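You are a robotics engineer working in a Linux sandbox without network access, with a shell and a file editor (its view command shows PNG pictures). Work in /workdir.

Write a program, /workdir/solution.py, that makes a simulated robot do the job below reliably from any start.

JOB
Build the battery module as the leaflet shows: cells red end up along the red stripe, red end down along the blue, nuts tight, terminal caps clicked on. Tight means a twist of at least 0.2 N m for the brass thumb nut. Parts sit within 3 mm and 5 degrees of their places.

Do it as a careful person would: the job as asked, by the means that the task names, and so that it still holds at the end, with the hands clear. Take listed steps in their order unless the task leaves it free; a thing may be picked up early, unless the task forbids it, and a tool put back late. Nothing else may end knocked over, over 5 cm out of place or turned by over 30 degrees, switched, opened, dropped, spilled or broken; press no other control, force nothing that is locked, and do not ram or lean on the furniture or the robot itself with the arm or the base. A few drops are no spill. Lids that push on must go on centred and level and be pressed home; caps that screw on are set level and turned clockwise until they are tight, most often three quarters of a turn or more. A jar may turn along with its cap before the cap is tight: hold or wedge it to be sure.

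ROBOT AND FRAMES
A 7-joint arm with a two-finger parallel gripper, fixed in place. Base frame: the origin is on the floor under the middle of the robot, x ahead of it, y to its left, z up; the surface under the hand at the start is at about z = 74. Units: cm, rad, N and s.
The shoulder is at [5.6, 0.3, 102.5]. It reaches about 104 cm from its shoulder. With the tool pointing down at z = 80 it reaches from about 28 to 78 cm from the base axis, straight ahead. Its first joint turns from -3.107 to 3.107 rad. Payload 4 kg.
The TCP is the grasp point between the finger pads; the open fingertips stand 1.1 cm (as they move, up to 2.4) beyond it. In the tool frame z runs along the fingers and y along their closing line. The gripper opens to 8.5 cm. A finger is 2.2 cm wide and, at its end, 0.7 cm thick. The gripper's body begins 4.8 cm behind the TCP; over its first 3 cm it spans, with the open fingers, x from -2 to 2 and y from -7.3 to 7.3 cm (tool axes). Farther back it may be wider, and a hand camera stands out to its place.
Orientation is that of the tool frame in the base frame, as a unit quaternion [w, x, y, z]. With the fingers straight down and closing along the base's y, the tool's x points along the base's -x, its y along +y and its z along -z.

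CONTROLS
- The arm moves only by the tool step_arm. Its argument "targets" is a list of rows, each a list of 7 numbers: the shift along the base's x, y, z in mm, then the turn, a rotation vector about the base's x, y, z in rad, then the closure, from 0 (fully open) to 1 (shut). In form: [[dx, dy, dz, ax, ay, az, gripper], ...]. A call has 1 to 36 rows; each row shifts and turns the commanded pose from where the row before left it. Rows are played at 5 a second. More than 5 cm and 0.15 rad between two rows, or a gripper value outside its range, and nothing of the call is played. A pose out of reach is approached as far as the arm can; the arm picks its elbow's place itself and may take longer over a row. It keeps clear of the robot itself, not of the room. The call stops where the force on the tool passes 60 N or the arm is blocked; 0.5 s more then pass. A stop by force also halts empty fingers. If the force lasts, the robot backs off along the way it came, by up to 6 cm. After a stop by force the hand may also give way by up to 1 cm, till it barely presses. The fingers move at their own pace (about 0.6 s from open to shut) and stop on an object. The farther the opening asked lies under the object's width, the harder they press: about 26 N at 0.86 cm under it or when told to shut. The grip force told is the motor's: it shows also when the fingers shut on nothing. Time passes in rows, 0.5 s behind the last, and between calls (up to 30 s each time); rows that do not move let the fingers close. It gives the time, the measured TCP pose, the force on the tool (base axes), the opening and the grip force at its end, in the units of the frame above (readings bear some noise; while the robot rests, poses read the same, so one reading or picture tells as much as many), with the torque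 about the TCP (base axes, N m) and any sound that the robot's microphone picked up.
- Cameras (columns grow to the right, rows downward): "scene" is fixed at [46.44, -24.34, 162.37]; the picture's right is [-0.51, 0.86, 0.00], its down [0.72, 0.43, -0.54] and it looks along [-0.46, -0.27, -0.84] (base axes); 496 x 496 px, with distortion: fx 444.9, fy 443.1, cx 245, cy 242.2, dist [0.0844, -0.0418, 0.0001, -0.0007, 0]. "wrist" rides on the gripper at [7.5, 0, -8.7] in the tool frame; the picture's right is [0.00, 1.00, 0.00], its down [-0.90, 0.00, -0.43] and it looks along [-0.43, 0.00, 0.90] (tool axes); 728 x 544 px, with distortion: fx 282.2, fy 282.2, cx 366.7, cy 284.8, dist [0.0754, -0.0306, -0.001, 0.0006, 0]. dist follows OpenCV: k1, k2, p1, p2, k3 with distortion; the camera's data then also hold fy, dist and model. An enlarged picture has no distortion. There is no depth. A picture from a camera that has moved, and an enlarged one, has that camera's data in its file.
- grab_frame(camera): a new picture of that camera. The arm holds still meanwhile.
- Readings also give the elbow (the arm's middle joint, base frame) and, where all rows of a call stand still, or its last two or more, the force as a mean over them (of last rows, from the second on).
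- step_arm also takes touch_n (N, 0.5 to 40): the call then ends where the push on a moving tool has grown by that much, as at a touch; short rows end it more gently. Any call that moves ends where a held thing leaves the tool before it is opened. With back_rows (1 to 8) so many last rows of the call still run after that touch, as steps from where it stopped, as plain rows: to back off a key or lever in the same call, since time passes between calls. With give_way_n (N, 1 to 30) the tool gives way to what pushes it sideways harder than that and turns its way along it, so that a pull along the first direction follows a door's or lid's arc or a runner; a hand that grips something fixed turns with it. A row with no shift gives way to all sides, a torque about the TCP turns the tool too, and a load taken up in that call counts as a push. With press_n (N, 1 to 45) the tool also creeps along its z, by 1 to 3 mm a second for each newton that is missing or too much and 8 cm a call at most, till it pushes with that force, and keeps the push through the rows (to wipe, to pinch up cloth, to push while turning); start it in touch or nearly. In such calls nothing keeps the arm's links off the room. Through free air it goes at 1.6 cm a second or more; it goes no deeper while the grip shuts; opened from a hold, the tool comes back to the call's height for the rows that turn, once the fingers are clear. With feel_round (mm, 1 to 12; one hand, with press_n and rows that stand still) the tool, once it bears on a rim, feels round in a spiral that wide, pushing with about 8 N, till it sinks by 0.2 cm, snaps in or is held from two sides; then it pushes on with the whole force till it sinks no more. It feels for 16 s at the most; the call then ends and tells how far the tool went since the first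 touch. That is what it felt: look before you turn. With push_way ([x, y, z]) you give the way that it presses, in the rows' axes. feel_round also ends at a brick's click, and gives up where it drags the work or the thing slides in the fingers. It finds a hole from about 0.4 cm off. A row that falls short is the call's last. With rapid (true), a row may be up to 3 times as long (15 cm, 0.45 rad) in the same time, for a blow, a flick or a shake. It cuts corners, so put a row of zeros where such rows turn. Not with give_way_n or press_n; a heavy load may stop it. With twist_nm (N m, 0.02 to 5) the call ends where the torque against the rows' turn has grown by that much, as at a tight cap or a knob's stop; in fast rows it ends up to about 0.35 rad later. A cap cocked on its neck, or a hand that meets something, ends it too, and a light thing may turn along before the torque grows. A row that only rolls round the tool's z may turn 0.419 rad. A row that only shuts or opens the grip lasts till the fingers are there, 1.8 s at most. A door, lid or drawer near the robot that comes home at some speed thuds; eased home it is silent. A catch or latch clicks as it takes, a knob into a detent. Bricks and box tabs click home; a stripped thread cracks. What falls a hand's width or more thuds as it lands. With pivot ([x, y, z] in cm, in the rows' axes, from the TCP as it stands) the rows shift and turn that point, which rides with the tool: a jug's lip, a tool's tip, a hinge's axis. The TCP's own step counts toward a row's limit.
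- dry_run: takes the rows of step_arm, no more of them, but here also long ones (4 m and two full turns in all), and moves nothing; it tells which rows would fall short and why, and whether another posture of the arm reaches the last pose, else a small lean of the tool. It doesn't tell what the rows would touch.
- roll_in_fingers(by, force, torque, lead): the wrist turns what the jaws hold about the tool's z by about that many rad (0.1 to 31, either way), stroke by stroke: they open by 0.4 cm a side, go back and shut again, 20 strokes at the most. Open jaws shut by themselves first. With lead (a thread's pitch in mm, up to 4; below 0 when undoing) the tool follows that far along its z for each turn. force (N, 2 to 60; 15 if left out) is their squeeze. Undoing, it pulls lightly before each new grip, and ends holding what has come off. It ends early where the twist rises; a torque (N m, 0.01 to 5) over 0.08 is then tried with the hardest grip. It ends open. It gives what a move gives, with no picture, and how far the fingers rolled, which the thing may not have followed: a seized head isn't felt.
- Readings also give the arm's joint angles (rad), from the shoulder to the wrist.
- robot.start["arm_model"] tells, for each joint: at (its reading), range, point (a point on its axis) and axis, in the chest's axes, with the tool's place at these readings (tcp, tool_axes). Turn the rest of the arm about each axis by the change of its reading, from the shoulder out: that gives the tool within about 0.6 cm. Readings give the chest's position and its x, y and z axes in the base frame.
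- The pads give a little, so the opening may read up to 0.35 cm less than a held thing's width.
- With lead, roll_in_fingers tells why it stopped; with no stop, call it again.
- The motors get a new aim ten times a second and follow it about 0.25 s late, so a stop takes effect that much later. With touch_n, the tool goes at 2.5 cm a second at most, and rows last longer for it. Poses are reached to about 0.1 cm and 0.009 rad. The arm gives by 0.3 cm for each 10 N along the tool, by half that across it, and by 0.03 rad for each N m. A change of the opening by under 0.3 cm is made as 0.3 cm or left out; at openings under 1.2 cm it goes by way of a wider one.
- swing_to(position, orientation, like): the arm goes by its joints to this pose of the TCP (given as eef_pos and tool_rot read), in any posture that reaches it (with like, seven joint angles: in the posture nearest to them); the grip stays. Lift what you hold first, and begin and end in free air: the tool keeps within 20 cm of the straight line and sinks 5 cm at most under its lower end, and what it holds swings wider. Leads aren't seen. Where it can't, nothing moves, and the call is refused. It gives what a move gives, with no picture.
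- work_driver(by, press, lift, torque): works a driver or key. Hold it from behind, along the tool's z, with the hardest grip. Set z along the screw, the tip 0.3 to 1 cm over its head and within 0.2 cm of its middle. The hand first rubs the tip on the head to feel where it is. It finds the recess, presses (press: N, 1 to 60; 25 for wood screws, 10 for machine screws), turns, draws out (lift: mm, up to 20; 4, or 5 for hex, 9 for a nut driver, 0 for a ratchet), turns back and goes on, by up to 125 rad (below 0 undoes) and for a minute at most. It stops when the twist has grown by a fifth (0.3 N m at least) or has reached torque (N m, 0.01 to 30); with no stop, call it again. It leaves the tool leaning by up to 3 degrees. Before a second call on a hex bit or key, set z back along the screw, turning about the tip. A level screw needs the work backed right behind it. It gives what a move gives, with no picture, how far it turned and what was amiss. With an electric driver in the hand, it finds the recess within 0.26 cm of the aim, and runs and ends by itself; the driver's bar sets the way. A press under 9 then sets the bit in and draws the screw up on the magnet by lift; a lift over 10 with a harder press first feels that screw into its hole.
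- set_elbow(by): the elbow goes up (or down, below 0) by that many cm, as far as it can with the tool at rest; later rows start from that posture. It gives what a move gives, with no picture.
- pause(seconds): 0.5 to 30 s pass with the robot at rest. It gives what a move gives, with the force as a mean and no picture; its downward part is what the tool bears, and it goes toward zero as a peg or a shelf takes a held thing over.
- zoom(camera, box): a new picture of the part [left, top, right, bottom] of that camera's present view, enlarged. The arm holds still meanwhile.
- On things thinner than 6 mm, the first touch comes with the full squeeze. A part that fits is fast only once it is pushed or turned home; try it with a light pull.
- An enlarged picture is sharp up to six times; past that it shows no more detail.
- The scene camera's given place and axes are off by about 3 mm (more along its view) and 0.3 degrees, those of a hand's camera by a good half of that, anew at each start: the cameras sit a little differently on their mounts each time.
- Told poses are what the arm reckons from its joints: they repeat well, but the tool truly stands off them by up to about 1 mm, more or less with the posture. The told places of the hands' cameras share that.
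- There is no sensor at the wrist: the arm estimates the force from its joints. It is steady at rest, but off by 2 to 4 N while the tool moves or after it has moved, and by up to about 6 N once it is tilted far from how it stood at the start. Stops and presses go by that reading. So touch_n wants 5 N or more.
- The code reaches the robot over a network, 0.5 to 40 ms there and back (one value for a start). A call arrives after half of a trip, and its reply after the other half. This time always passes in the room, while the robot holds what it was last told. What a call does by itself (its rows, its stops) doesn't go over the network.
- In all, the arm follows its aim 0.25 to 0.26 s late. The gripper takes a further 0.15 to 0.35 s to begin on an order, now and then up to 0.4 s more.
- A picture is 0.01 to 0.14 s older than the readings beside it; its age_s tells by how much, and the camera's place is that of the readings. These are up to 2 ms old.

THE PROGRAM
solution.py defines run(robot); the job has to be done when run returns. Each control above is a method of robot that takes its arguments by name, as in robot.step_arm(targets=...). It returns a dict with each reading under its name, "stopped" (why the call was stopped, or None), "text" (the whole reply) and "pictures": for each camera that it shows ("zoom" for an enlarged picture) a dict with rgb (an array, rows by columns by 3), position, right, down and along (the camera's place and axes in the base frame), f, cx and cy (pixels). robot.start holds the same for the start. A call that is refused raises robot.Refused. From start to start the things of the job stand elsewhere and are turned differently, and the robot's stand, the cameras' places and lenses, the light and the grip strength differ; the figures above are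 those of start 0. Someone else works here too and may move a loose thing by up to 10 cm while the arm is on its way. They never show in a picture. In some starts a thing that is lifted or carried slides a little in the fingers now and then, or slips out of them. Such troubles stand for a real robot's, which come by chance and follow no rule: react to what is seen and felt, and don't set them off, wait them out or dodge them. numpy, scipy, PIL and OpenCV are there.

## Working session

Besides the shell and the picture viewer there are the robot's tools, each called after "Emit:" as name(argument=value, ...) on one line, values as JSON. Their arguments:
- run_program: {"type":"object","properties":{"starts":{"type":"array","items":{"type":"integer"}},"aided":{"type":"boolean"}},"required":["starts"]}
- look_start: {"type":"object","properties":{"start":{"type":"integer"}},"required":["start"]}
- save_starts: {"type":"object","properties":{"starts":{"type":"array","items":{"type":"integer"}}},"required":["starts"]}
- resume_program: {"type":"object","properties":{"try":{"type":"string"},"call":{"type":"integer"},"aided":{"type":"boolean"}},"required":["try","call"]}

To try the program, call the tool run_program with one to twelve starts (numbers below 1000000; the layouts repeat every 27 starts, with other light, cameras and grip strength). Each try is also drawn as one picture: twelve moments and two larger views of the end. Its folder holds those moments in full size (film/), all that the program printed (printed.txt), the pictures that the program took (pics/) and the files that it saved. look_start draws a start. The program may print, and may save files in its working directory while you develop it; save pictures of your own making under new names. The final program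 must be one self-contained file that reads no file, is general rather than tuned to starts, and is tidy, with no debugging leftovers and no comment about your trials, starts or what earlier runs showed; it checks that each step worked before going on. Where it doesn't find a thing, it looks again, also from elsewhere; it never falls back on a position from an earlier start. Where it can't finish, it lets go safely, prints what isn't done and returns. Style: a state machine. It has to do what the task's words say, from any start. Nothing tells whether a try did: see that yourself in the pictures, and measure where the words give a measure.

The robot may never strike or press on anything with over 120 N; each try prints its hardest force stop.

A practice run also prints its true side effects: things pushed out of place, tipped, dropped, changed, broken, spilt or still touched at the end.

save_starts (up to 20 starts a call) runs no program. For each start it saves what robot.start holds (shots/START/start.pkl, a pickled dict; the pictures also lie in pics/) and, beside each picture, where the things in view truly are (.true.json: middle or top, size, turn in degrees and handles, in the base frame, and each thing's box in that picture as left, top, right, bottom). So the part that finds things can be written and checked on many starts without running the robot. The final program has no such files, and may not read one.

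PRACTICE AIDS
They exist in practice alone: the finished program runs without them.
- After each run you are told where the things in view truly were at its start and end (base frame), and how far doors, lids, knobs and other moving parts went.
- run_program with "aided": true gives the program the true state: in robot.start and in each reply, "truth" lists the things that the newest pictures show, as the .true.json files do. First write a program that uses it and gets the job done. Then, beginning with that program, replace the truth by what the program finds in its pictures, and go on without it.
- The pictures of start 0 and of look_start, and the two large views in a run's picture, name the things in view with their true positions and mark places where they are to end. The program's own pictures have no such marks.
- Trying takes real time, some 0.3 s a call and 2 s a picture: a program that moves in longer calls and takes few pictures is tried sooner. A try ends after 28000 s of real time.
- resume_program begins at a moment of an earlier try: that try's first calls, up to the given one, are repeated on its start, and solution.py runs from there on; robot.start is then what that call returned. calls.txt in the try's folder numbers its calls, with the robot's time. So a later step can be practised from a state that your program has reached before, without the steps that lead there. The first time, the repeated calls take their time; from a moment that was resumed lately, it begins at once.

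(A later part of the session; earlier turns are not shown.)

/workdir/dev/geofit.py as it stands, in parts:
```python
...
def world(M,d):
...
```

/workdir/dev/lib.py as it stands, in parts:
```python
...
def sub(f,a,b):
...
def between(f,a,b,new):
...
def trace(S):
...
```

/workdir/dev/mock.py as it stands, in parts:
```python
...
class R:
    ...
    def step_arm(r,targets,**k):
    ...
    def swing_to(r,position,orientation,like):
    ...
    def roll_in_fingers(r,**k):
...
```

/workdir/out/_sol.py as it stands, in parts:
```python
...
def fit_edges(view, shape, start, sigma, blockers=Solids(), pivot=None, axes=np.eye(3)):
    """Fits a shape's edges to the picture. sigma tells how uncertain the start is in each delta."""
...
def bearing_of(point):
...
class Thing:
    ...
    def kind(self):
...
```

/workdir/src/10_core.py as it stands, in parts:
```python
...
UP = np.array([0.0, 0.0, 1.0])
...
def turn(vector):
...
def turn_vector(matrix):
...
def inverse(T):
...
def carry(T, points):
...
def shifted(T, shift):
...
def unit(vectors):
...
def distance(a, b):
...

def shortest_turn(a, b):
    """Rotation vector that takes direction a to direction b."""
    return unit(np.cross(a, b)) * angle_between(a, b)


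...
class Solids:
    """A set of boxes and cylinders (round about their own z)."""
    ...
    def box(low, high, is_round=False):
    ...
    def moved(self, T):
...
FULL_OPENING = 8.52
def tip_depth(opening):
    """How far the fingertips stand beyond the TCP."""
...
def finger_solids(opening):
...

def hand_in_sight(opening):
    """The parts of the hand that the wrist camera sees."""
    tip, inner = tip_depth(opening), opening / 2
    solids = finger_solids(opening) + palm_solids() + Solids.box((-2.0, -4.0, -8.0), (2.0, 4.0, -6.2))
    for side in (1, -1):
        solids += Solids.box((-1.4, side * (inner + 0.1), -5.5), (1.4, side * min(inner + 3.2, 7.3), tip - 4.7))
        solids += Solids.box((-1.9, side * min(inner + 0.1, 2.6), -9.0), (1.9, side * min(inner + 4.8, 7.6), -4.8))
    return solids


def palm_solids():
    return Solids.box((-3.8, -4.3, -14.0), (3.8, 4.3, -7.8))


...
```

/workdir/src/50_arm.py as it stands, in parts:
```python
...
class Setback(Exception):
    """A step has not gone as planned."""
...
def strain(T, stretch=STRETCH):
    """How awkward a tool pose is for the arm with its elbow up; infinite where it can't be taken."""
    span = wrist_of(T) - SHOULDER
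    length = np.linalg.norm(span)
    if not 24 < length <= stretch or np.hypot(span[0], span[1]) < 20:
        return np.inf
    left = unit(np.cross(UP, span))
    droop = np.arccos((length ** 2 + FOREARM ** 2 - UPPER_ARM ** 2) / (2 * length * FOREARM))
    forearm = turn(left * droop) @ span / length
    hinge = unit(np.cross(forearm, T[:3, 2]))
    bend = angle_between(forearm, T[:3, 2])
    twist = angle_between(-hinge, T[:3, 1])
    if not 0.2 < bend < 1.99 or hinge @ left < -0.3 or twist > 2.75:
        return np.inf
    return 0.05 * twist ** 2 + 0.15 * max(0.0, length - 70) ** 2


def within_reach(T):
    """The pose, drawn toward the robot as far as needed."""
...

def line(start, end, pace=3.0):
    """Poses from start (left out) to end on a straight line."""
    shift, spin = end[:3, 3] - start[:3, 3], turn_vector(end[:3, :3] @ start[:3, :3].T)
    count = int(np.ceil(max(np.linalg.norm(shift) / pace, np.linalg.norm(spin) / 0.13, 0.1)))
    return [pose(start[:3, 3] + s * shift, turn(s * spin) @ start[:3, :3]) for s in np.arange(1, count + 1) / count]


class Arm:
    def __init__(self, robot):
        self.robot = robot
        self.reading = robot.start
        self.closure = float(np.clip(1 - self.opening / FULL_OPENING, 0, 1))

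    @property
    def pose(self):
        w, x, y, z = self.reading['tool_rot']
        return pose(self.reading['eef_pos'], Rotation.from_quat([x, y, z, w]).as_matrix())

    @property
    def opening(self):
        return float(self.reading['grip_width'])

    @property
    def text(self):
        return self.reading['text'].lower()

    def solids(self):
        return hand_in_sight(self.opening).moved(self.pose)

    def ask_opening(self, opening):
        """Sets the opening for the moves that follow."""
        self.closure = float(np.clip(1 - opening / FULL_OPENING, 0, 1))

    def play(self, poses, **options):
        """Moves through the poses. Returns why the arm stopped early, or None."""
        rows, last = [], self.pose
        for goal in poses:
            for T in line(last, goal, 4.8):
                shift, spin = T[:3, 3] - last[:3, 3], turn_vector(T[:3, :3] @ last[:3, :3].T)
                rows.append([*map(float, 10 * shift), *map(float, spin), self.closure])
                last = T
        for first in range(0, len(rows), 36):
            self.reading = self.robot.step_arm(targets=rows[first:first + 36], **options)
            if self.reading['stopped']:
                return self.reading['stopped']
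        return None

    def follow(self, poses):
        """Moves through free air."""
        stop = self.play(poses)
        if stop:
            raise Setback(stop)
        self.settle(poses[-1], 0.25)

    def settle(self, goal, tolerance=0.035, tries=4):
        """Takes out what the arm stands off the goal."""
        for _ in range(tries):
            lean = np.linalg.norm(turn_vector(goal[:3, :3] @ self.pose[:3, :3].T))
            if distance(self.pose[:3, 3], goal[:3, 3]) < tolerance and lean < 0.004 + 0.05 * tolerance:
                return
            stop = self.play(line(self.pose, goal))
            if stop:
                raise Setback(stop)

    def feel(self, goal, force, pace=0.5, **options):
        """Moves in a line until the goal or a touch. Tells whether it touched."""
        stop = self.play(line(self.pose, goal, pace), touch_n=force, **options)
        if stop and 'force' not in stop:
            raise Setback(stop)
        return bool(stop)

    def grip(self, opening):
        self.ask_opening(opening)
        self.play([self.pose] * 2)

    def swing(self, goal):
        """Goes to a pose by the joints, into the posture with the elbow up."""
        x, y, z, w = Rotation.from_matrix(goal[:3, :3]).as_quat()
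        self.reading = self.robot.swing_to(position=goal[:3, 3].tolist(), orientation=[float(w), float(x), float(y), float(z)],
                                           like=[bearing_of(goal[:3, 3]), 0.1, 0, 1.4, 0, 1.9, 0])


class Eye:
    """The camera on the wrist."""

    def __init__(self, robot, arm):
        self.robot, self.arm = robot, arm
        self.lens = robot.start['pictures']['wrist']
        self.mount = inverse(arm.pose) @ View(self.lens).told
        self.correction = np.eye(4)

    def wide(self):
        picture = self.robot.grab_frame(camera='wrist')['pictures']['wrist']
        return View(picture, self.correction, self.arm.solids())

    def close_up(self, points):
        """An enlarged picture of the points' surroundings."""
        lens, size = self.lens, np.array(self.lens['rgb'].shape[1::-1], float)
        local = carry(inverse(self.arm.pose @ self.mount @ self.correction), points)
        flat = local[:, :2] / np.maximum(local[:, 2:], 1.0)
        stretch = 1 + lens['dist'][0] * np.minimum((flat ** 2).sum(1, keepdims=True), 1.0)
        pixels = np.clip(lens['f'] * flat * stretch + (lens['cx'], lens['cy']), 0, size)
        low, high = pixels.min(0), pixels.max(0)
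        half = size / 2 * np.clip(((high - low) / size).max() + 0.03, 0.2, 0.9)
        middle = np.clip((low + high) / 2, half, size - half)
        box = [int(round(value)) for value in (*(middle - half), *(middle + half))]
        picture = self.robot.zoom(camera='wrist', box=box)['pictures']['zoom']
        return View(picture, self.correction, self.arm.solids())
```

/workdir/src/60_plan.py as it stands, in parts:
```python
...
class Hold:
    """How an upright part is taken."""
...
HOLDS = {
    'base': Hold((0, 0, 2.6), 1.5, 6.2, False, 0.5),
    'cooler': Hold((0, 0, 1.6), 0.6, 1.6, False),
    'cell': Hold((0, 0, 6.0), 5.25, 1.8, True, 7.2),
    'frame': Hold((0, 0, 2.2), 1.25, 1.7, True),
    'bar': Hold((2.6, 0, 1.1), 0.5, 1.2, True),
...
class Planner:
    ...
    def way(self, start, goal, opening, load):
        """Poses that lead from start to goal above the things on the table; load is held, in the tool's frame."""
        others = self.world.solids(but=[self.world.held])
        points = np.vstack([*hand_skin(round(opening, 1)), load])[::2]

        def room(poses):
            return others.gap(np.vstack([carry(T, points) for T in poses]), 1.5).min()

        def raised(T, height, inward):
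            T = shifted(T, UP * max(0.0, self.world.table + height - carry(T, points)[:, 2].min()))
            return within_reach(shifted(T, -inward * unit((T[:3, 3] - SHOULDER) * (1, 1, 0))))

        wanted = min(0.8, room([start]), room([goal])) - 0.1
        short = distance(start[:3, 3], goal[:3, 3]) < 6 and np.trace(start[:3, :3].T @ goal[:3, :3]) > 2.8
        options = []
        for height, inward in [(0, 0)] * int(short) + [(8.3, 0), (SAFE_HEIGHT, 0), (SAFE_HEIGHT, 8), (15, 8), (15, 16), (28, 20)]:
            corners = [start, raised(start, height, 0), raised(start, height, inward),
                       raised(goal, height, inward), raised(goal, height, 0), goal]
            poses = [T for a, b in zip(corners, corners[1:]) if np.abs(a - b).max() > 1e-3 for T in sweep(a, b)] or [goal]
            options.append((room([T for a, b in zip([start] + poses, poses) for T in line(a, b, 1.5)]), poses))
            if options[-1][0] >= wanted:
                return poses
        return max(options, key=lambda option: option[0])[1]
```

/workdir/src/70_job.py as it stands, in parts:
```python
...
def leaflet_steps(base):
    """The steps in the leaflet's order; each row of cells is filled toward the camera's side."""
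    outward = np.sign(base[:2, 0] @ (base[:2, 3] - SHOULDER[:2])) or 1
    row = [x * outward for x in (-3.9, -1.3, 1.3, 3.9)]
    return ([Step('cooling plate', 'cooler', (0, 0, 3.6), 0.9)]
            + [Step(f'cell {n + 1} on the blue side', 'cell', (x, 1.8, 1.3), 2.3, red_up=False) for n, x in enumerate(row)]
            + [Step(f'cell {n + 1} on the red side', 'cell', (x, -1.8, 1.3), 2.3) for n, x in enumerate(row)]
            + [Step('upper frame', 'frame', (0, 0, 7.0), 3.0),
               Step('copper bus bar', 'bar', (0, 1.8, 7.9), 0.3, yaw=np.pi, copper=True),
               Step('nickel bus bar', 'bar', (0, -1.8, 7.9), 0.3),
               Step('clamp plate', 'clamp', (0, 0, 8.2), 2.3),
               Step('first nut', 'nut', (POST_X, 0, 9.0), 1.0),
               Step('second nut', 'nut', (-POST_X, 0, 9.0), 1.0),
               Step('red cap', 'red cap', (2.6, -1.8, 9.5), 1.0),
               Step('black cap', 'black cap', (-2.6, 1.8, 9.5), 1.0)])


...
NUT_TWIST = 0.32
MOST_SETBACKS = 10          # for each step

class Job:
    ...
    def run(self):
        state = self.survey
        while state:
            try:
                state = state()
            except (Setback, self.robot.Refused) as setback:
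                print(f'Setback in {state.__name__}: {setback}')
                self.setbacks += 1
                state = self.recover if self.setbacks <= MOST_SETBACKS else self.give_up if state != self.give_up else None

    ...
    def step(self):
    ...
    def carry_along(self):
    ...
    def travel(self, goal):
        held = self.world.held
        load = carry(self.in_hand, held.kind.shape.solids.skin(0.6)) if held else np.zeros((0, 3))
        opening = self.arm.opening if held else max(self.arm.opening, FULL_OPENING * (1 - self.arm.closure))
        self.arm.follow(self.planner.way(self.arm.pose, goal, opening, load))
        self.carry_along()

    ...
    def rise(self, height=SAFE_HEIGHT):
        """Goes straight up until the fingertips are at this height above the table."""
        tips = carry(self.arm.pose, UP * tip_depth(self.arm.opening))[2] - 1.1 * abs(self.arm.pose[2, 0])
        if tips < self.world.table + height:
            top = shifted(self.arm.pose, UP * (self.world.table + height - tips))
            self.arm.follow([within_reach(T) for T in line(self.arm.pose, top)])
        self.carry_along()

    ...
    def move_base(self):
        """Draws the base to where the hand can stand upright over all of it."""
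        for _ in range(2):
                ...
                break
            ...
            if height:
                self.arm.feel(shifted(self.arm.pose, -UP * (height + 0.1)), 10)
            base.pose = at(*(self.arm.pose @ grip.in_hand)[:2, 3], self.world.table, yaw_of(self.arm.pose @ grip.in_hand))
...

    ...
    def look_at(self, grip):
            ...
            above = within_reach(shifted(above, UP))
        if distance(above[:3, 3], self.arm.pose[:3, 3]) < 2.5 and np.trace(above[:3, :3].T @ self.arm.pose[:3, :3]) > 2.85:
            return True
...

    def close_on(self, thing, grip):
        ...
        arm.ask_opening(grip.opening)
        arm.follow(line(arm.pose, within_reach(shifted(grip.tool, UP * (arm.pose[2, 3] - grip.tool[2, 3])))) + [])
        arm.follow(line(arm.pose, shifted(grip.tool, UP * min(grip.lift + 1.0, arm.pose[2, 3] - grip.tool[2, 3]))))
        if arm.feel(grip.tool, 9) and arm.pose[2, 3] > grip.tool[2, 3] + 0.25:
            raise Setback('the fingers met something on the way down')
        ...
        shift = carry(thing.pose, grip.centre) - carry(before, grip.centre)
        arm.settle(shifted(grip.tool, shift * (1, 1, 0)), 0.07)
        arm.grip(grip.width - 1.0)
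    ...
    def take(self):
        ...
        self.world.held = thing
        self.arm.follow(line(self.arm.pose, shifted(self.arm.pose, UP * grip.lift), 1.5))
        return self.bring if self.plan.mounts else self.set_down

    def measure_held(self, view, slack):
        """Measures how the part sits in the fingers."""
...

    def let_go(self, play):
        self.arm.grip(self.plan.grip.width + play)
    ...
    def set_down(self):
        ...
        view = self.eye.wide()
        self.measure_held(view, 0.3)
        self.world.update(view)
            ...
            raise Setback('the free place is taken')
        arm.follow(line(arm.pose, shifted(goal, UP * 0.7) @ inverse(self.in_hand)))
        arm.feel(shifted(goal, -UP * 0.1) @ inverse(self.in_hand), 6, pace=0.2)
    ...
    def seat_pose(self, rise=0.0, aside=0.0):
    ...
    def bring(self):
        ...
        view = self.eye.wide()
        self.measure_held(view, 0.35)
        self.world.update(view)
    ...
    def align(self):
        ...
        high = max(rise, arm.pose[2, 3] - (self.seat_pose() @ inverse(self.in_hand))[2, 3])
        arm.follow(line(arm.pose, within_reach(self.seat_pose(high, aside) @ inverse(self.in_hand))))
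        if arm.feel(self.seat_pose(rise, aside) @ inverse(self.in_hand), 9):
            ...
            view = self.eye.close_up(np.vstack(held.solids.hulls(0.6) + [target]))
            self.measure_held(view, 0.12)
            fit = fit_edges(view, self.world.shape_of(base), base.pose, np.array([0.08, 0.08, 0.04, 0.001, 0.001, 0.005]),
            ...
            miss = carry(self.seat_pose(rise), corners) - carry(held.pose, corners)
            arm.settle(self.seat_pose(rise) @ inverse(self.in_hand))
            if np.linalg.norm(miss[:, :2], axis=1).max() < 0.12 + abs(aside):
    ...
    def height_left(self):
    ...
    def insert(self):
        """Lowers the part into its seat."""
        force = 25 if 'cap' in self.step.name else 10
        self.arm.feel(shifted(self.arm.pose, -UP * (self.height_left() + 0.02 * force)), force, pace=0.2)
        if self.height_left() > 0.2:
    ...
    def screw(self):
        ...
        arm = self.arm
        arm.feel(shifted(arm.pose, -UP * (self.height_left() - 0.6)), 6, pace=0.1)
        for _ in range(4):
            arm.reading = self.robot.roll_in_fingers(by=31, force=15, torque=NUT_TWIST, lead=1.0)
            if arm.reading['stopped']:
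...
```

View /workdir/out/m.png

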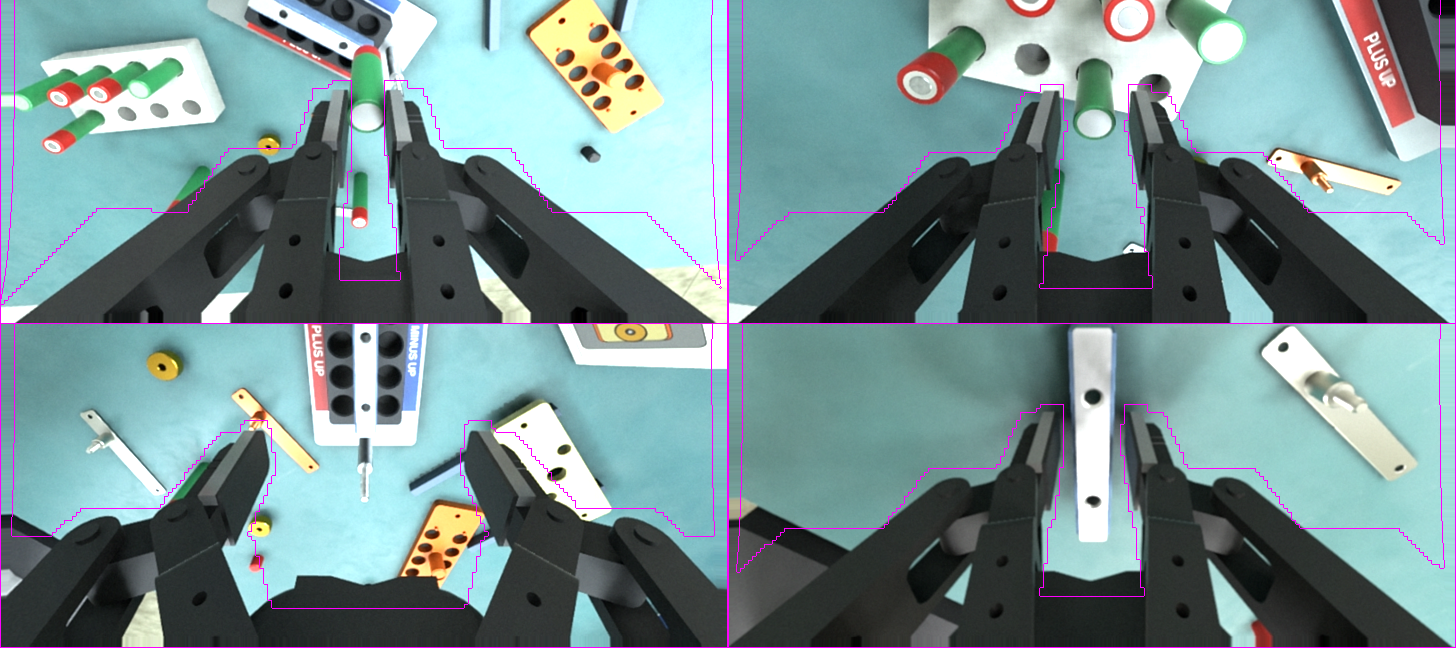

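```bash
cd /workdir; python - <<'E'
import sys; sys.path.insert(0,'dev')
from lib import *
between('10_core.py','def hand_in_sight','def palm_solids','''def hand_in_sight(opening):
    """The parts of the hand that the wrist camera sees."""
    tip, inner = tip_depth(opening), opening / 2
    solids = finger_solids(opening) + Solids.box((-3.8, -4.3, -14.0), (3.8, 4.3, -7.1))
    for side in (1, -1):
        solids += Solids.box((-1.4, side * (inner + 0.1), -5.5), (1.4, side * min(inner + 3.2, 7.3), tip - 4.7))
        solids += Solids.box((-1.9, side * min(inner + 0.1, 2.6), -9.0), (1.9, side * min(inner + 4.1, 7.6), -4.8))
    return solids


''')
between('50_arm.py','class Arm:','class Eye:','''class Arm:
    """The readings scatter a little, so moves are reckoned from the aim: the pose that the arm was sent to."""

    def __init__(self, robot):
        self.robot = robot
        self.reading = robot.start
        self.aim = self.pose
        self.closure = float(np.clip(1 - self.opening / FULL_OPENING, 0, 1))

    @property
    def pose(self):
        w, x, y, z = self.reading['tool_rot']
        return pose(self.reading['eef_pos'], Rotation.from_quat([x, y, z, w]).as_matrix())

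    @property
    def opening(self):
        return float(self.reading['grip_width'])

    @property
    def text(self):
        return self.reading['text'].lower()

    def solids(self):
        return hand_in_sight(self.opening).moved(self.pose)

    def note(self, reading):
        """Takes in the reply to a move whose end the robot chose."""
        self.reading = reading
        self.aim = self.pose

    def ask_opening(self, opening):
        """Sets the opening for the moves that follow."""
        self.closure = float(np.clip(1 - opening / FULL_OPENING, 0, 1))

    def play(self, poses, **options):
        """Moves through the poses. Returns why the arm stopped early, or None."""
        stations = [self.aim]
        for goal in poses:
            stations += line(stations[-1], goal, 4.8)
        for first in range(0, len(stations) - 1, 36):
            batch = stations[first:first + 37]
            rows = [[*map(float, 10 * (b[:3, 3] - a[:3, 3])), *map(float, turn_vector(b[:3, :3] @ a[:3, :3].T)), self.closure]
                    for a, b in zip(batch, batch[1:])]
            self.reading, self.aim = self.robot.step_arm(targets=rows, **options), batch[-1]
            if self.reading['stopped'] or options.keys() - {'touch_n'}:
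                self.aim = self.pose
            if self.reading['stopped']:
                return self.reading['stopped']
        return None

    def follow(self, poses, tolerance=0.2):
        """Moves through free air, and takes out what the arm then stands off the last pose."""
        goal = poses[-1]
        for _ in range(4):
            stop = self.play(poses)
            if stop:
                raise Setback(stop)
            self.aim = blend(self.aim, self.pose, 0.5 if distance(goal[:3, 3], self.pose[:3, 3]) < 0.25 else 1.0)
            if distance(self.aim[:3, 3], goal[:3, 3]) < tolerance and lean_between(self.aim, goal) < 0.003 + 0.03 * tolerance:
                return
            poses = [goal]

    def go(self, goal, tolerance=0.2, pace=3.0):
        """Moves through free air in a straight line."""
        self.follow(line(self.aim, goal, pace), tolerance)

    def feel(self, goal, force, pace=0.5, **options):
        """Moves in a line until the goal or a touch. Tells whether it touched."""
        stop = self.play(line(self.aim, goal, pace), touch_n=force, **options)
        if stop and 'force' not in stop:
            raise Setback(stop)
        return bool(stop)

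    def grip(self, opening):
        self.ask_opening(opening)
        self.play([self.aim] * 2)

    def swing(self, goal):
        """Goes to a pose by the joints, into the posture with the elbow up."""
        x, y, z, w = map(float, Rotation.from_matrix(goal[:3, :3]).as_quat())
        self.note(self.robot.swing_to(position=goal[:3, 3].tolist(), orientation=[w, x, y, z],
                                      like=[bearing_of(goal[:3, 3]), 0.1, 0, 1.4, 0, 1.9, 0]))


''')
between('50_arm.py','def line(start','class Arm:','''def line(start, end, pace=3.0):
    """Poses from start (left out) to end on a straight line."""
    count = int(np.ceil(max(distance(start[:3, 3], end[:3, 3]) / pace, lean_between(start, end) / 0.13, 0.1)))
    return [blend(start, end, share) for share in np.arange(1, count + 1) / count]


''')
sub('10_core.py','''def shortest_turn(a, b):''','''def lean_between(A, B):
    """Angle by which two poses are turned against each other."""
    return float(np.linalg.norm(turn_vector(B[:3, :3] @ A[:3, :3].T)))


def blend(A, B, share):
    """The pose at this share of the way from A to B."""
    spin = turn_vector(B[:3, :3] @ A[:3, :3].T)
    return pose(A[:3, 3] + share * (B[:3, 3] - A[:3, 3]), turn(share * spin) @ A[:3, :3])


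def shortest_turn(a, b):''')
sub('60_plan.py',"Hold((0, 0, 6.0), 5.25, 1.8, True, 7.2)","Hold((0, 0, 5.8), 4.95, 1.8, True, 7.2)")
sub('60_plan.py',"np.trace(start[:3, :3].T @ goal[:3, :3]) > 2.8","lean_between(start, goal) < 0.45")
f='70_job.py'
sub(f,"(x, 1.8, 1.3), 2.3,","(x, 1.8, 1.5), 2.1,"); sub(f,"(x, -1.8, 1.3), 2.3)","(x, -1.8, 1.5), 2.1)")
sub(f,"""        return 0.0


def leaflet""","""        return 3.0 * abs(tool[0, 1]) if self.name == 'cell' else 0.0


def leaflet""")
sub(f,"self.planner.way(self.arm.pose, goal","self.planner.way(self.arm.aim, goal")
sub(f,"""            top = shifted(self.arm.pose, UP * (self.world.table + height - tips))
            self.arm.follow([within_reach(T) for T in line(self.arm.pose, top)])""","""            top = shifted(self.arm.aim, UP * (self.world.table + height - tips + self.arm.pose[2, 3] - self.arm.aim[2, 3]))
            self.arm.follow([within_reach(T) for T in line(self.arm.aim, top)])""")
sub(f,"np.trace(above[:3, :3].T @ self.arm.pose[:3, :3]) > 2.85","lean_between(above, self.arm.pose) < 0.4")
between(f,"        arm.follow(line(arm.pose, within_reach(shifted(grip.tool","        if arm.feel(grip.tool",'''        height = arm.aim[2, 3] - grip.tool[2, 3]
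        arm.follow([within_reach(shifted(grip.tool, UP * height))] * 2
                   + line(shifted(grip.tool, UP * height), shifted(grip.tool, UP * min(grip.lift + 1.0, height))))
''')
sub(f,"        arm.settle(shifted(grip.tool, shift * (1, 1, 0)), 0.07)","""        centred = shifted(grip.tool, shift * (1, 1, 0))
        if distance(arm.pose[:3, 3], centred[:3, 3]) > 0.09:
            arm.go(centred, 0.05)""")
sub(f,"self.arm.follow(line(self.arm.pose, shifted(self.arm.pose, UP * grip.lift), 1.5))","self.arm.go(shifted(self.arm.aim, UP * grip.lift), pace=1.5)")
between(f,"    def measure_held","    def let_go",'''    def measure_held(self, view):
        """Measures how the part sits in the fingers: as before, slid down, or shifted and turned."""
        held, tool = self.world.held, self.arm.pose
        self.carry_along()
        ahead = unit(np.cross(tool[:3, 1], -UP))
        axes = np.column_stack([ahead, tool[:3, 1], np.cross(ahead, tool[:3, 1])])
        spins = HOLDS[held.name].is_round and held.kind.span > 0
        fits = [fit_edges(view, held.kind.shape, held.pose, np.array(sigma), axes=axes,
                          pivot=carry(held.pose, self.plan.grip.centre))
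                for sigma in ((0.012, 0.04, 0.3, 0.01, 0.02, 0.004 + 0.03 * spins),
                              (0.3, 0.05, 0.4, 0.02, 0.12, 0.004 + 0.1 * spins))]
        fit = fits[fits[1].support > fits[0].support + 0.08]
        if fit.support < 0.4:
            raise Setback('the part was not seen in the fingers')
        held.pose, self.in_hand = fit.pose, inverse(tool) @ fit.pose

''')
sub(f,"self.measure_held(view, 0.3)","self.measure_held(view)"); sub(f,"self.measure_held(view, 0.35)","self.measure_held(view)"); sub(f,"self.measure_held(view, 0.12)","self.measure_held(view)")
sub(f,"arm.follow(line(arm.pose, shifted(goal, UP * 0.7) @ inverse(self.in_hand)))","arm.go(shifted(goal, UP * 0.7) @ inverse(self.in_hand))")
sub(f,"arm.follow(line(arm.pose, within_reach(self.seat_pose(high, aside) @ inverse(self.in_hand))))","arm.go(within_reach(self.seat_pose(high, aside) @ inverse(self.in_hand)), 0.07)")
sub(f,"arm.settle(self.seat_pose(rise) @ inverse(self.in_hand))","arm.go(self.seat_pose(rise) @ inverse(self.in_hand), 0.04)")
between(f,"        self.arm.feel(shifted(self.arm.pose, -UP * (self.height_left() + 0.02","            self.setbacks += 1",'''        self.arm.feel(self.seat_pose(-0.02 * force) @ inverse(self.in_hand), force, pace=0.2)
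        if self.height_left() > 0.25:
            self.arm.go(self.seat_pose(self.step.entry + 0.55) @ inverse(self.in_hand))
''')
sub(f,"arm.feel(shifted(arm.pose, -UP * (self.height_left() - 0.6)), 6, pace=0.1)","arm.feel(self.seat_pose(0.6) @ inverse(self.in_hand), 6, pace=0.1)")
sub(f,"arm.reading = self.robot.roll_in_fingers(by=31, force=15, torque=NUT_TWIST, lead=1.0)","arm.note(self.robot.roll_in_fingers(by=31, force=15, torque=NUT_TWIST, lead=1.0))")
sub(f,"self.arm.feel(shifted(self.arm.pose, -UP * (height + 0.1)), 10)","self.arm.feel(shifted(self.arm.aim, -UP * (height + 0.1)), 10)")
sub(f,"MOST_SETBACKS = 10 ","MOST_SETBACKS = 4 ")
E
grep -n "settle\|arm.pose, " src/70_job.py; python dev/build.py; timeout 500 python dev/mock.py 9 | tail -3
cat > dev/ll.sh <<'E'
#!/bin/bash
# compact log: ll.sh RUN FROM TO
awk -v a=${2:-0} -v b=${3:-99999} '{n=substr($1,2)+0} n>=a && n<=b' /workdir/runs/$1/log.txt | sed -E 's/stopped in row ([0-9]+): the force on the tool changed by as much.*/TOUCH \1/; s/ +/ /g; s/\[ /[/g; s/ \]/]/g; s/\{.touch_n.: ([0-9]+)\}/T\1/; s/ gone \[\] new \[\] missing \{\}//' | cut -c1-${W:-190}
E
chmod +x dev/ll.sh
```

```text
131:        tips = carry(self.arm.pose, UP * tip_depth(self.arm.opening))[2] - 1.1 * abs(self.arm.pose[2, 0])
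2103 lines
[353] The module is built.
9 calls 353 sim 433 cpu 16
```

Emit:
run_program(starts=[9,7,3])

```text
start 9: the program ran to its end; ended at 1075 s after 462 calls; force stops 0; side effects: bm minus cap is still touched; picture: runs/011_start9/film.png
truly, at the start (base frame, cm): module base middle [0.2, -62.3, 79.0], turned 144.0 degrees; cooling plate middle [23.9, -67.1, 75.3], turned -6.0 degrees; upper cell frame middle [-27.2, -53.1, 75.6], turned 130.0 degrees; clamp plate middle [-21.6, -70.4, 75.6], turned -177.0 degrees; round battery cell middle [26.4, -54.2, 77.6], turned -180.0 degrees; round battery cell middle [19.6, -43.3, 77.2], turned -55.0 degrees; round battery cell middle [19.2, -54.3, 77.6], turned -180.0 degrees; round battery cell middle [-0.6, -40.0, 77.2], turned -83.0 degrees; round battery cell middle [26.4, -59.0, 77.6], turned -180.0 degrees; round battery cell middle [22.8, -59.0, 77.6], turned -180.0 degrees; round battery cell middle [19.2, -59.1, 77.6], turned -180.0 degrees; round battery cell middle [15.6, -59.1, 77.6], turned -180.0 degrees; nickel bus bar middle [5.6, -34.7, 75.3], turned -17.0 degrees; copper bus bar middle [-1.9, -49.7, 75.3], turned 178.0 degrees; red terminal cap middle [-14.9, -33.3, 74.8], turned -73.0 degrees; black terminal cap middle [-28.9, -41.4, 74.8], turned -74.0 degrees
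truly, at the end (base frame, cm): module base middle [0.2, -62.3, 79.0], turned 143.0 degrees; upper cell frame middle [0.2, -62.3, 82.6], turned 144.0 degrees; clamp plate middle [0.2, -62.3, 83.2], turned -37.0 degrees; round battery cell middle [-4.0, -61.4, 78.7], turned -142.0 degrees; round battery cell middle [2.3, -66.0, 78.7], turned 49.0 degrees; round battery cell middle [0.2, -64.5, 78.7], turned 173.0 degrees; round battery cell middle [-1.9, -63.0, 78.7], turned 143.0 degrees; copper bus bar middle [-0.9, -63.8, 83.5], turned 143.0 degrees; red terminal cap middle [-0.9, -59.2, 84.5], turned -50.0 degrees; black terminal cap middle [1.1, -65.3, 85.9], turned -31.0 degrees; brass thumb nut middle [-5.9, -57.7, 83.6], turned 85.0 degrees; brass thumb nut middle [5.5, -66.6, 85.0], turned -117.0 degrees; battery module leaflet middle [9.2, -85.9, 87.3], turned -179.0 degrees; graded cell holder middle [21.0, -56.6, 75.2], turned -180.0 degrees; plate rest middle [-21.9, -65.4, 74.6], turned -177.0 degrees
[463] Setback in insert: the part does not go in
[463] Not done: black cap

start 7: the program ran to its end; ended at 1099 s after 386 calls; force stops 0; side effects: none; picture: runs/011_start7/film.png
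truly, at the start (base frame, cm): module base middle [65.3, -14.7, 79.0], turned -161.0 degrees; cooling plate middle [54.9, 7.7, 75.3], turned 89.0 degrees; upper cell frame middle [59.8, -40.8, 76.6], turned 55.0 degrees; clamp plate middle [72.1, -36.3, 75.6], turned -86.0 degrees; round battery cell middle [64.5, 22.2, 77.6], turned -114.0 degrees; round battery cell middle [63.0, 18.9, 77.6], turned -114.0 degrees; round battery cell middle [61.5, 15.6, 77.6], turned -114.0 degrees; round battery cell middle [50.2, 10.7, 77.2], turned 38.0 degrees; round battery cell middle [68.8, 20.2, 77.6], turned -114.0 degrees; round battery cell middle [67.4, 16.9, 77.6], turned -114.0 degrees; round battery cell middle [65.9, 13.6, 77.6], turned -114.0 degrees; round battery cell middle [64.4, 10.3, 77.6], turned -114.0 degrees; nickel bus bar middle [43.0, -44.1, 75.3], turned 47.0 degrees; copper bus bar middle [44.2, -5.1, 75.3], turned -67.0 degrees; red terminal cap middle [60.8, -26.7, 74.8], turned -97.0 degrees; black terminal cap middle [41.2, -13.5, 74.8], turned 153.0 degrees
truly, at the end (base frame, cm): module base middle [65.3, -14.7, 79.0], turned -161.0 degrees; upper cell frame middle [65.3, -14.6, 82.6], turned 19.0 degrees; clamp plate middle [65.3, -14.7, 83.2], turned 19.0 degrees; round battery cell middle [64.6, -16.8, 78.7], turned -161.0 degrees; round battery cell middle [69.6, -15.1, 78.7], turned -1.0 degrees; round battery cell middle [67.1, -15.9, 78.7], turned -161.0 degrees; round battery cell middle [62.2, -17.6, 78.7], turned -161.0 degrees; nickel bus bar middle [64.7, -12.9, 83.5], turned -161.0 degrees; copper bus bar middle [65.8, -16.4, 83.5], turned -161.0 degrees; red terminal cap middle [60.8, -26.7, 74.8], turned -97.0 degrees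; black terminal cap middle [41.2, -13.5, 74.8], turned 153.0 degrees; brass thumb nut middle [58.1, -17.1, 83.6], turned 3.0 degrees; brass thumb nut middle [72.2, -12.1, 85.0], turned -109.0 degrees; battery module leaflet middle [91.7, -5.7, 87.3], turned -93.0 degrees; graded cell holder middle [64.4, 16.2, 75.2], turned -114.0 degrees; plate rest middle [67.2, -36.6, 74.6], turned -86.0 degrees
[117] Setback in take: stopped in row 5: the held thing left the tool; the commanded pose is now the measured one
[365] Setback in verify: the second nut is not in its place
[371] Setback in take: the part is not where it was
[376] Setback in choose: no grip was found for the second nut
[380] Setback in take: the part is not where it was
[387] Setback in take: the part is not where it was
[387] Not done: second nut, red cap, black cap

start 3: the program ran to its end; ended at 133 s after 72 calls; force stops 0; side effects: bm cell7 is still touched; picture: runs/011_start3/film.png
truly, at the start (base frame, cm): module base middle [48.4, -46.5, 79.0], turned 42.0 degrees; cooling plate middle [58.0, -50.6, 75.3], turned 35.0 degrees; upper cell frame middle [11.0, -51.8, 75.6], turned -46.0 degrees; clamp plate middle [32.8, -73.7, 75.6], turned -143.0 degrees; round battery cell middle [69.3, -27.3, 77.6], turned -121.0 degrees; round battery cell middle [67.5, -30.4, 77.6], turned -121.0 degrees; round battery cell middle [65.6, -33.5, 77.6], turned -121.0 degrees; round battery cell middle [46.8, -26.3, 77.2], turned -150.0 degrees; round battery cell middle [73.4, -29.7, 77.6], turned -121.0 degrees; round battery cell middle [71.6, -32.8, 77.6], turned -121.0 degrees; round battery cell middle [69.8, -35.9, 77.6], turned -121.0 degrees; round battery cell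 middle [68.0, -39.0, 77.6], turned -121.0 degrees; nickel bus bar middle [25.2, -36.8, 75.3], turned 49.0 degrees; copper bus bar middle [28.0, -44.5, 75.3], turned 35.0 degrees; red terminal cap middle [34.8, -46.4, 74.8], turned 60.0 degrees; black terminal cap middle [40.4, -42.5, 74.8], turned -79.0 degrees
truly, at the end (base frame, cm): module base middle [48.4, -46.5, 79.0], turned 42.0 degrees; cooling plate middle [48.4, -46.5, 78.9], turned 42.0 degrees; upper cell frame middle [11.0, -51.8, 75.6], turned -46.0 degrees; clamp plate middle [32.8, -73.7, 75.6], turned -143.0 degrees; round battery cell middle [69.3, -27.3, 77.6], turned -121.0 degrees; round battery cell middle [67.5, -30.4, 77.6], turned -121.0 degrees; round battery cell middle [44.3, -47.7, 78.8], turned 71.0 degrees; round battery cell middle [46.8, -26.3, 77.2], turned -150.0 degrees; round battery cell middle [73.4, -29.7, 77.6], turned -121.0 degrees; round battery cell middle [44.3, -47.7, 85.3], turned 87.0 degrees; nickel bus bar middle [25.2, -36.8, 75.3], turned 49.0 degrees; copper bus bar middle [28.0, -44.5, 75.3], turned 35.0 degrees; red terminal cap middle [34.8, -46.4, 74.8], turned 60.0 degrees; black terminal cap middle [40.4, -42.5, 74.8], turned -79.0 degrees; brass thumb nut middle [33.2, -36.0, 74.7], turned -19.0 degrees; brass thumb nut middle [14.2, -46.5, 74.7], turned -155.0 degrees
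[57] Setback in verify: the cell 1 on the blue side is not in its place
[73] Setback in align: the part met something above its seat
[73] Setback in recover: still holding
[73] Setback in recover: still holding
[73] Setback in recover: still holding
[73] Not done: cell 1 on the blue side, cell 2 on the blue side, cell 3 on the blue side, cell 4 on the blue side, cell 1 on the red side, cell 2 on the re
```

```bash
cd /workdir; grep -n "STATE choose" runs/011_start9/log.txt | cut -c1-70 | awk -F: '{print $2}' | tr '\n' ';'; echo; W=700 dev/ll.sh 011_start9 $(grep "STATE choose first nut" runs/011_start9/log.txt | head -1 | sed -E 's/\[([0-9]+).*/\1/') | grep -v "update" | head -95
```

```text
[14 20s] STATE choose cooling plate;[32 46s] STATE choose cell 1 on the blue side;[50 74s] STATE choose cell 2 on the blue side;[69 102s] STATE choose cell 3 on the blue side;[87 130s] STATE choose cell 4 on the blue side;[102 157s] STATE choose cell 4 on the blue side;[122 190s] STATE choose cell 4 on the blue side;[139 222s] STATE choose cell 4 on the blue side;[156 256s] STATE choose cell 4 on the blue side;[175 288s] STATE choose cell 1 on the red side;[195 319s] STATE choose cell 2 on the red side;[214 348s] STATE choose cell 3 on the red side;[232 375s] STATE choose cell 4 on the red side;[247 406s] STATE choose cell 4 on the red side;[265 434s] STATE choose upper frame;[285 464s] STATE choose copper bus bar;[306 489s] STATE choose nickel bus bar;[324 520s] STATE choose clamp plate;[345 550s] STATE choose first nut;[370 820s] STATE choose second nut;[394 998s] STATE choose red cap;[417 1026s] STATE choose black cap;
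[345 550s] fit 345 clamp sup 0.87 sh 0.77 d [0.076 0.005 -0.022] r [0.007 0.008 -0.001] at [0.371 -62.357 82.244]
[345 550s] STATE choose first nut
[345 550s] STATE take first nut
[346 550s] 11r [9.508 14.863 -4.068] p [9.51, -47.52, 84.92] F [1.0, 2.4, -1.0] w 8.51 
[347 554s] STATE take first nut
[348 554s] 4r [0.028 0.106 -3.868] p [9.51, -47.38, 80.97] F [0.8, 2.2, 1.3] w 4.03 
[349 555s] 9r [0.011 -0.01 -4.466] T9 p [9.49, -47.37, 76.49] F [1.4, 1.0, 0.4] w 4.03 
[350 558s] fit 350 nut sup 0.85 sh 1.00 d [-0.013 0.036 -0.002] r [0. 0. 0.] at [9.52 -47.365 73.896]
[351 558s] 2r [0. 0. 0.] p [9.58, -47.42, 76.53] F [-0.1, 0.1, 0.8] w 2.51 
[352 560s] 3r [0. 0. 3.5] p [9.6, -47.37, 80.04] F [0.3, 0.1, -0.6] w 2.51 
[352 561s] STATE bring first nut
[353 561s] 24r [-15.419 -10.398 7.456] p [-5.9, -57.81, 87.44] F [0.9, 0.9, 0.2] w 2.51 
[354 566s] fit 354 nut sup 0.82 sh 1.00 d [-0.009 -0. -0.137] r [0.001 -0.021 0.] at [-5.815 -57.829 84.943]
[354 566s] fit 354 nut sup 0.81 sh 1.00 d [-0.246 -0.005 0.137] r [-0.004 -0.078 -0.] at [-5.553 -57.932 84.671]
[354 566s] STATE align first nut
[355 566s] 1r [0.047 0.002 -0.028] p [-5.87, -57.73, 87.5] F [0.6, 1.2, 0.1] w 2.51 
[356 567s] 1r [0.02 -0.033 -0.361] T9 p [-5.78, -57.82, 87.11] F [-0.4, 1.2, -0.3] w 2.51 
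[357 568s] fit 357 nut sup 0.63 sh 0.88 d [-0.002 0.052 0.044] r [-0.008 -0.02 -0.] at [-5.703 -57.794 84.568]
[357 568s] fit 357 nut sup 0.66 sh 0.90 d [-0.103 0.042 0.167] r [0.014 -0.036 0.] at [-5.608 -57.862 84.446]
[357 568s] fit 357 module sup 0.71 sh 0.32 d [-0.022 0.006 0.093] r [-0.001 -0. 0.001] at [0.272 -62.366 74.16]
[358 568s] 1r [-0.011 -0.036 0.133] p [-5.9, -57.87, 87.22] F [0.1, 0.0, -1.3] w 2.51 
[359 569s] fit 359 nut sup 0.60 sh 0.88 d [0.005 0.003 -0.05] r [-0.012 0.002 -0.] at [-5.877 -57.828 84.727]
[359 569s] fit 359 nut sup 0.64 sh 0.93 d [-0.2 -0.021 0.206] r [0.037 -0.033 0.] at [-5.684 -57.975 84.473]
[359 569s] fit 359 module sup 0.71 sh 0.29 d [0.004 -0.006 0.02] r [-0. -0. 0.] at [0.276 -62.372 74.18]
[360 569s] 1r [0.034 0.032 -0.023] p [-5.76, -57.85, 87.23] F [1.1, 1.6, -1.7] w 2.51 
[361 570s] 1r [-0.039 0.016 -0.011] p [-5.78, -57.8, 87.21] F [0.0, 0.7, -0.4] w 2.51 
[361 570s] STATE screw first nut
[362 570s] 10r [-0.028 -0.012 -0.951] T6 p [-5.84, -57.78, 86.2] F [-2.0, 1.1, 1.1] w 2.51 TOUCH 10
[363 573s] roll_in_fingers {'by': 31, 'force': 15, 'torque': 0.32, 'lead': 1.0} p [-5.84, -57.84, 86.06] F [1.0, 2.5, -1.2] w 3.76 time_s: 634.2
[364 634s] roll_in_fingers {'by': 31, 'force': 15, 'torque': 0.32, 'lead': 1.0} p [-5.85, -57.81, 85.79] F [2.0, -0.3, 0.3] w 3.76 time_s: 707.8
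[365 708s] roll_in_fingers {'by': 31, 'force': 15, 'torque': 0.32, 'lead': 1.0} p [-5.9, -57.72, 85.5] F [2.2, 0.8, -2.3] w 3.76 time_s: 790.5
[366 790s] roll_in_fingers {'by': 31, 'force': 15, 'torque': 0.32, 'lead': 1.0} p [-5.88, -57.77, 85.49] F [0.6, 2.2, -1.3] w 3.88 the twist at the wrist rose to the torque asked for time_s: 815.6
[366 816s] STATE release first nut
[367 816s] 2r [0. 0. 0.] p [-5.88, -57.77, 85.49] F [0.7, 2.2, -1.4] w 3.15 
[368 817s] 2r [0. 0. 3.856] p [-5.86, -57.78, 89.33] F [-0.2, 2.2, -0.1] w 3.15 
[369 818s] 2r [0. 0. 0.] p [-5.87, -57.8, 89.34] F [0.5, 1.1, 0.9] w 8.51 
[369 820s] STATE verify first nut
[370 820s] fit 370 nut sup 0.88 sh 0.92 d [0.035 0.031 -0.219] r [-0.002 -0.002 0.] at [-5.916 -57.844 82.937]
[370 820s] STATE choose second nut
[370 820s] STATE take second nut
[371 820s] 7r [-4.038 18.555 -4.447] p [-9.84, -39.25, 84.95] F [0.5, -2.2, 0.9] w 8.51 
[372 822s] STATE take second nut
[373 822s] 4r [-0.112 0.033 -3.82] p [-10.06, -39.21, 81.07] F [0.0, 1.6, -1.6] w 3.95 
[374 825s] 9r [0.037 0.004 -4.485] T9 p [-10.02, -39.21, 76.59] F [0.6, 0.0, -1.2] w 3.95 
[375 827s] fit 375 nut sup 0.80 sh 1.00 d [-0.04 -0.02 -0.006] r [0. 0. 0.] at [-10.027 -39.221 73.955]
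[376 827s] 2r [0. 0. 0.] p [-10.01, -39.19, 76.56] F [2.7, 0.3, -1.1] w 2.58 
[377 828s] 3r [0. 0. 3.5] p [-10.04, -39.24, 80.2] F [0.1, 1.4, 0.0] w 2.58 
[377 830s] STATE bring second nut
[378 830s] 16r [16.26 -27.649 7.441] p [6.3, -66.86, 87.54] F [1.8, 0.7, -0.2] w 2.58 
[379 833s] fit 379 nut sup 0.80 sh 1.00 d [-0.005 -0.031 0.029] r [-0.008 0.001 0.] at [6.356 -66.873 84.906]
[379 833s] fit 379 nut sup 0.83 sh 1.00 d [-0.267 -0.04 0.326] r [0. -0.074 0.] at [6.169 -66.609 84.612]
[379 833s] STATE align second nut
[380 833s] 1r [-0.059 -0.039 -0.025] p [6.21, -66.88, 87.41] F [1.3, 1.4, -0.4] w 2.58 
[381 835s] 1r [0.002 -0.012 -0.105] T9 p [6.2, -66.89, 87.41] F [0.7, 0.9, 0.3] w 2.58 
[382 835s] fit 382 nut sup 0.44 sh 1.00 d [-0.011 0.009 0.03] r [0.007 0.043 -0.] at [6.263 -66.92 84.747]
[382 835s] fit 382 nut sup 0.52 sh 0.99 d [-0.135 -0.009 0.191] r [0.04 -0.072 0.] at [6.163 -66.724 84.587]
[382 835s] fit 382 module sup 0.71 sh 0.26 d [0.119 0.119 -0.229] r [0. 0.002 -0.005] at [0.283 -62.3 73.942]
[383 835s] 1r [0.173 0.134 -0.05] p [6.36, -66.74, 87.27] F [1.7, 1.1, -2.1] w 2.58 
[384 836s] fit 384 nut sup 0.56 sh 1.00 d [0.044 0.029 -0.12] r [-0.016 0.032 0.] at [6.374 -66.863 84.564]
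[384 836s] fit 384 nut sup 0.49 sh 0.97 d [-0.102 0.002 0.051] r [0.016 -0.022 0.] at [6.293 -66.686 84.392]
[384 836s] fit 384 module sup 0.70 sh 0.23 d [-0.039 0.012 -0.008] r [0. 0. -0.001] at [0.243 -62.288 73.933]
[385 836s] 1r [-0.018 -0.026 -0.105] p [6.37, -66.79, 87.27] F [1.1, 0.5, -0.3] w 2.58 
[386 837s] 1r [-0.007 0.005 -0.04] p [6.3, -66.79, 87.16] F [0.6, -0.5, 0.1] w 2.58 
[386 838s] STATE screw second nut
[387 838s] 10r [0.026 0.002 -0.935] T6 p [6.28, -66.81, 86.92] F [1.4, -0.4, 1.8] w 2.58 TOUCH 8
[388 840s] roll_in_fingers {'by': 31, 'force': 15, 'torque': 0.32, 'lead': 1.0} p [6.57, -66.84, 87.34] F [-0.1, 1.7, -0.2] w 3.88 time_s: 903.2
[389 903s] roll_in_fingers {'by': 31, 'force': 15, 'torque': 0.32, 'lead': 1.0} p [6.67, -66.64, 87.7] F [0.7, 0.2, 0.3] w 3.84 time_s: 962.6
[390 963s] roll_in_fingers {'by': 31, 'force': 15, 'torque': 0.32, 'lead': 1.0} p [6.73, -66.62, 88.14] F [1.1, 2.2, 1.6] w 0.0 the grip shut on nothing time_s: 994.4
[390 994s] STATE release second nut
[391 994s] 2r [0. 0. 0.] p [6.73, -66.62, 88.13] F [1.7, 2.5, 0.6] w 3.19 
[392 996s] 1r [0. 0. 1.253] p [6.77, -66.56, 89.31] F [0.6, 1.6, 0.8] w 3.19 
[393 996s] 2r [0. 0. 0.] p [6.77, -66.57, 89.34] F [0.3, 0.6, 0.5] w 8.51 
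[393 998s] STATE verify second nut
[394 998s] fit 394 nut sup 0.49 sh 0.93 d [0.01 -0.191 -0.161] r [-0.001 -0.008 0.] at [6.357 -67.011 82.77]
[394 998s] STATE choose red cap
[395 998s] 14r [-18.778 26.453 18.65] p [-12.01, -40.08, 108.02] F [-0.8, -0.3, -0.2] w 8.51 
[396 1002s] STATE take red cap
[397 1002s] 8r [-2.856 6.583 -23.065] p [-14.86, -33.57, 84.92] F [1.0, 1.3, 0.6] w 8.51 
[398 1004s] STATE take red cap
[399 1004s] 4r [-0.031 0.173 -3.734] p [-14.9, -33.33, 81.23] F [0.0, 1.0, 0.6] w 2.89 
[400 1007s] 10r [0.001 -0.023 -4.516] T9 p [-14.92, -33.43, 76.67] F [0.6, 1.8, 1.1] w 2.89 
[401 1009s] fit 401 red cap sup 0.86 sh 1.00 d [-0.011 0.012 -0.002] r [0. 0. 0.] at [-14.91 -33.363 74.003]
[402 1009s] 2r [0. 0. 0.] p [-14.92, -33.42, 76.66] F [0.4, 1.8, 1.0] w 1.48 
[403 1011s] 3r [0. 0. 3.5] p [-14.92, -33.39, 80.23] F [2.2, 1.4, -0.4] w 1.48 
[403 1012s] STATE bring red cap
[404 1012s] 13r [14.174 -25.924 7.171] p [-0.72, -59.34, 87.34] F [-1.4, 1.6, 0.4] w 1.48 
[405 1015s] fit 405 red cap sup 0.91 sh 0.87 d [-0.002 -0.066 0.012] r [-0.005 -0.012 0.] at [-0.667 -59.297 84.67]
[405 1015s] fit 405 red cap sup 0.91 sh 0.87 d [-0.032 -0.063 0.049] r [-0.013 -0.018 -0.] at [-0.674 -59.262 84.633]
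[405 1015s] STATE align red cap
[406 1015s] 1r [-0.08 0.045 0.285] p [-0.78, -59.23, 87.69] F [2.0, 0.4, -1.4] w 1.48 
[407 1016s] 1r [-0.014 -0.024 -0.021] T9 p [-0.8, -59.25, 87.72] F [2.0, 0.4, -1.2] w 1.48 
[408 1017s] fit 408 red cap sup 0.69 sh 0.88 d [-0.004 0.019 -0.02] r [0.015 0. -0.] at [-0.728 -59.238 85.07]
[408 1017s] fit 408 red cap sup 0.69 sh 0.88 d [-0.007 0.019 -0.015] r [0.016 0. -0.] at [-0.726 -59.235 85.065]
[408 1017s] fit 408 module sup 0.41 sh 0.15 d [-0.039 0.139 0.006] r [-0.001 -0. 0.012] at [0.204 -62.149 73.939]
[409 1017s] 1r [-0.034 0.123 -0.015] p [-0.89, -59.21, 87.61] F [0.6, 0.4, 1.1] w 1.48 
```

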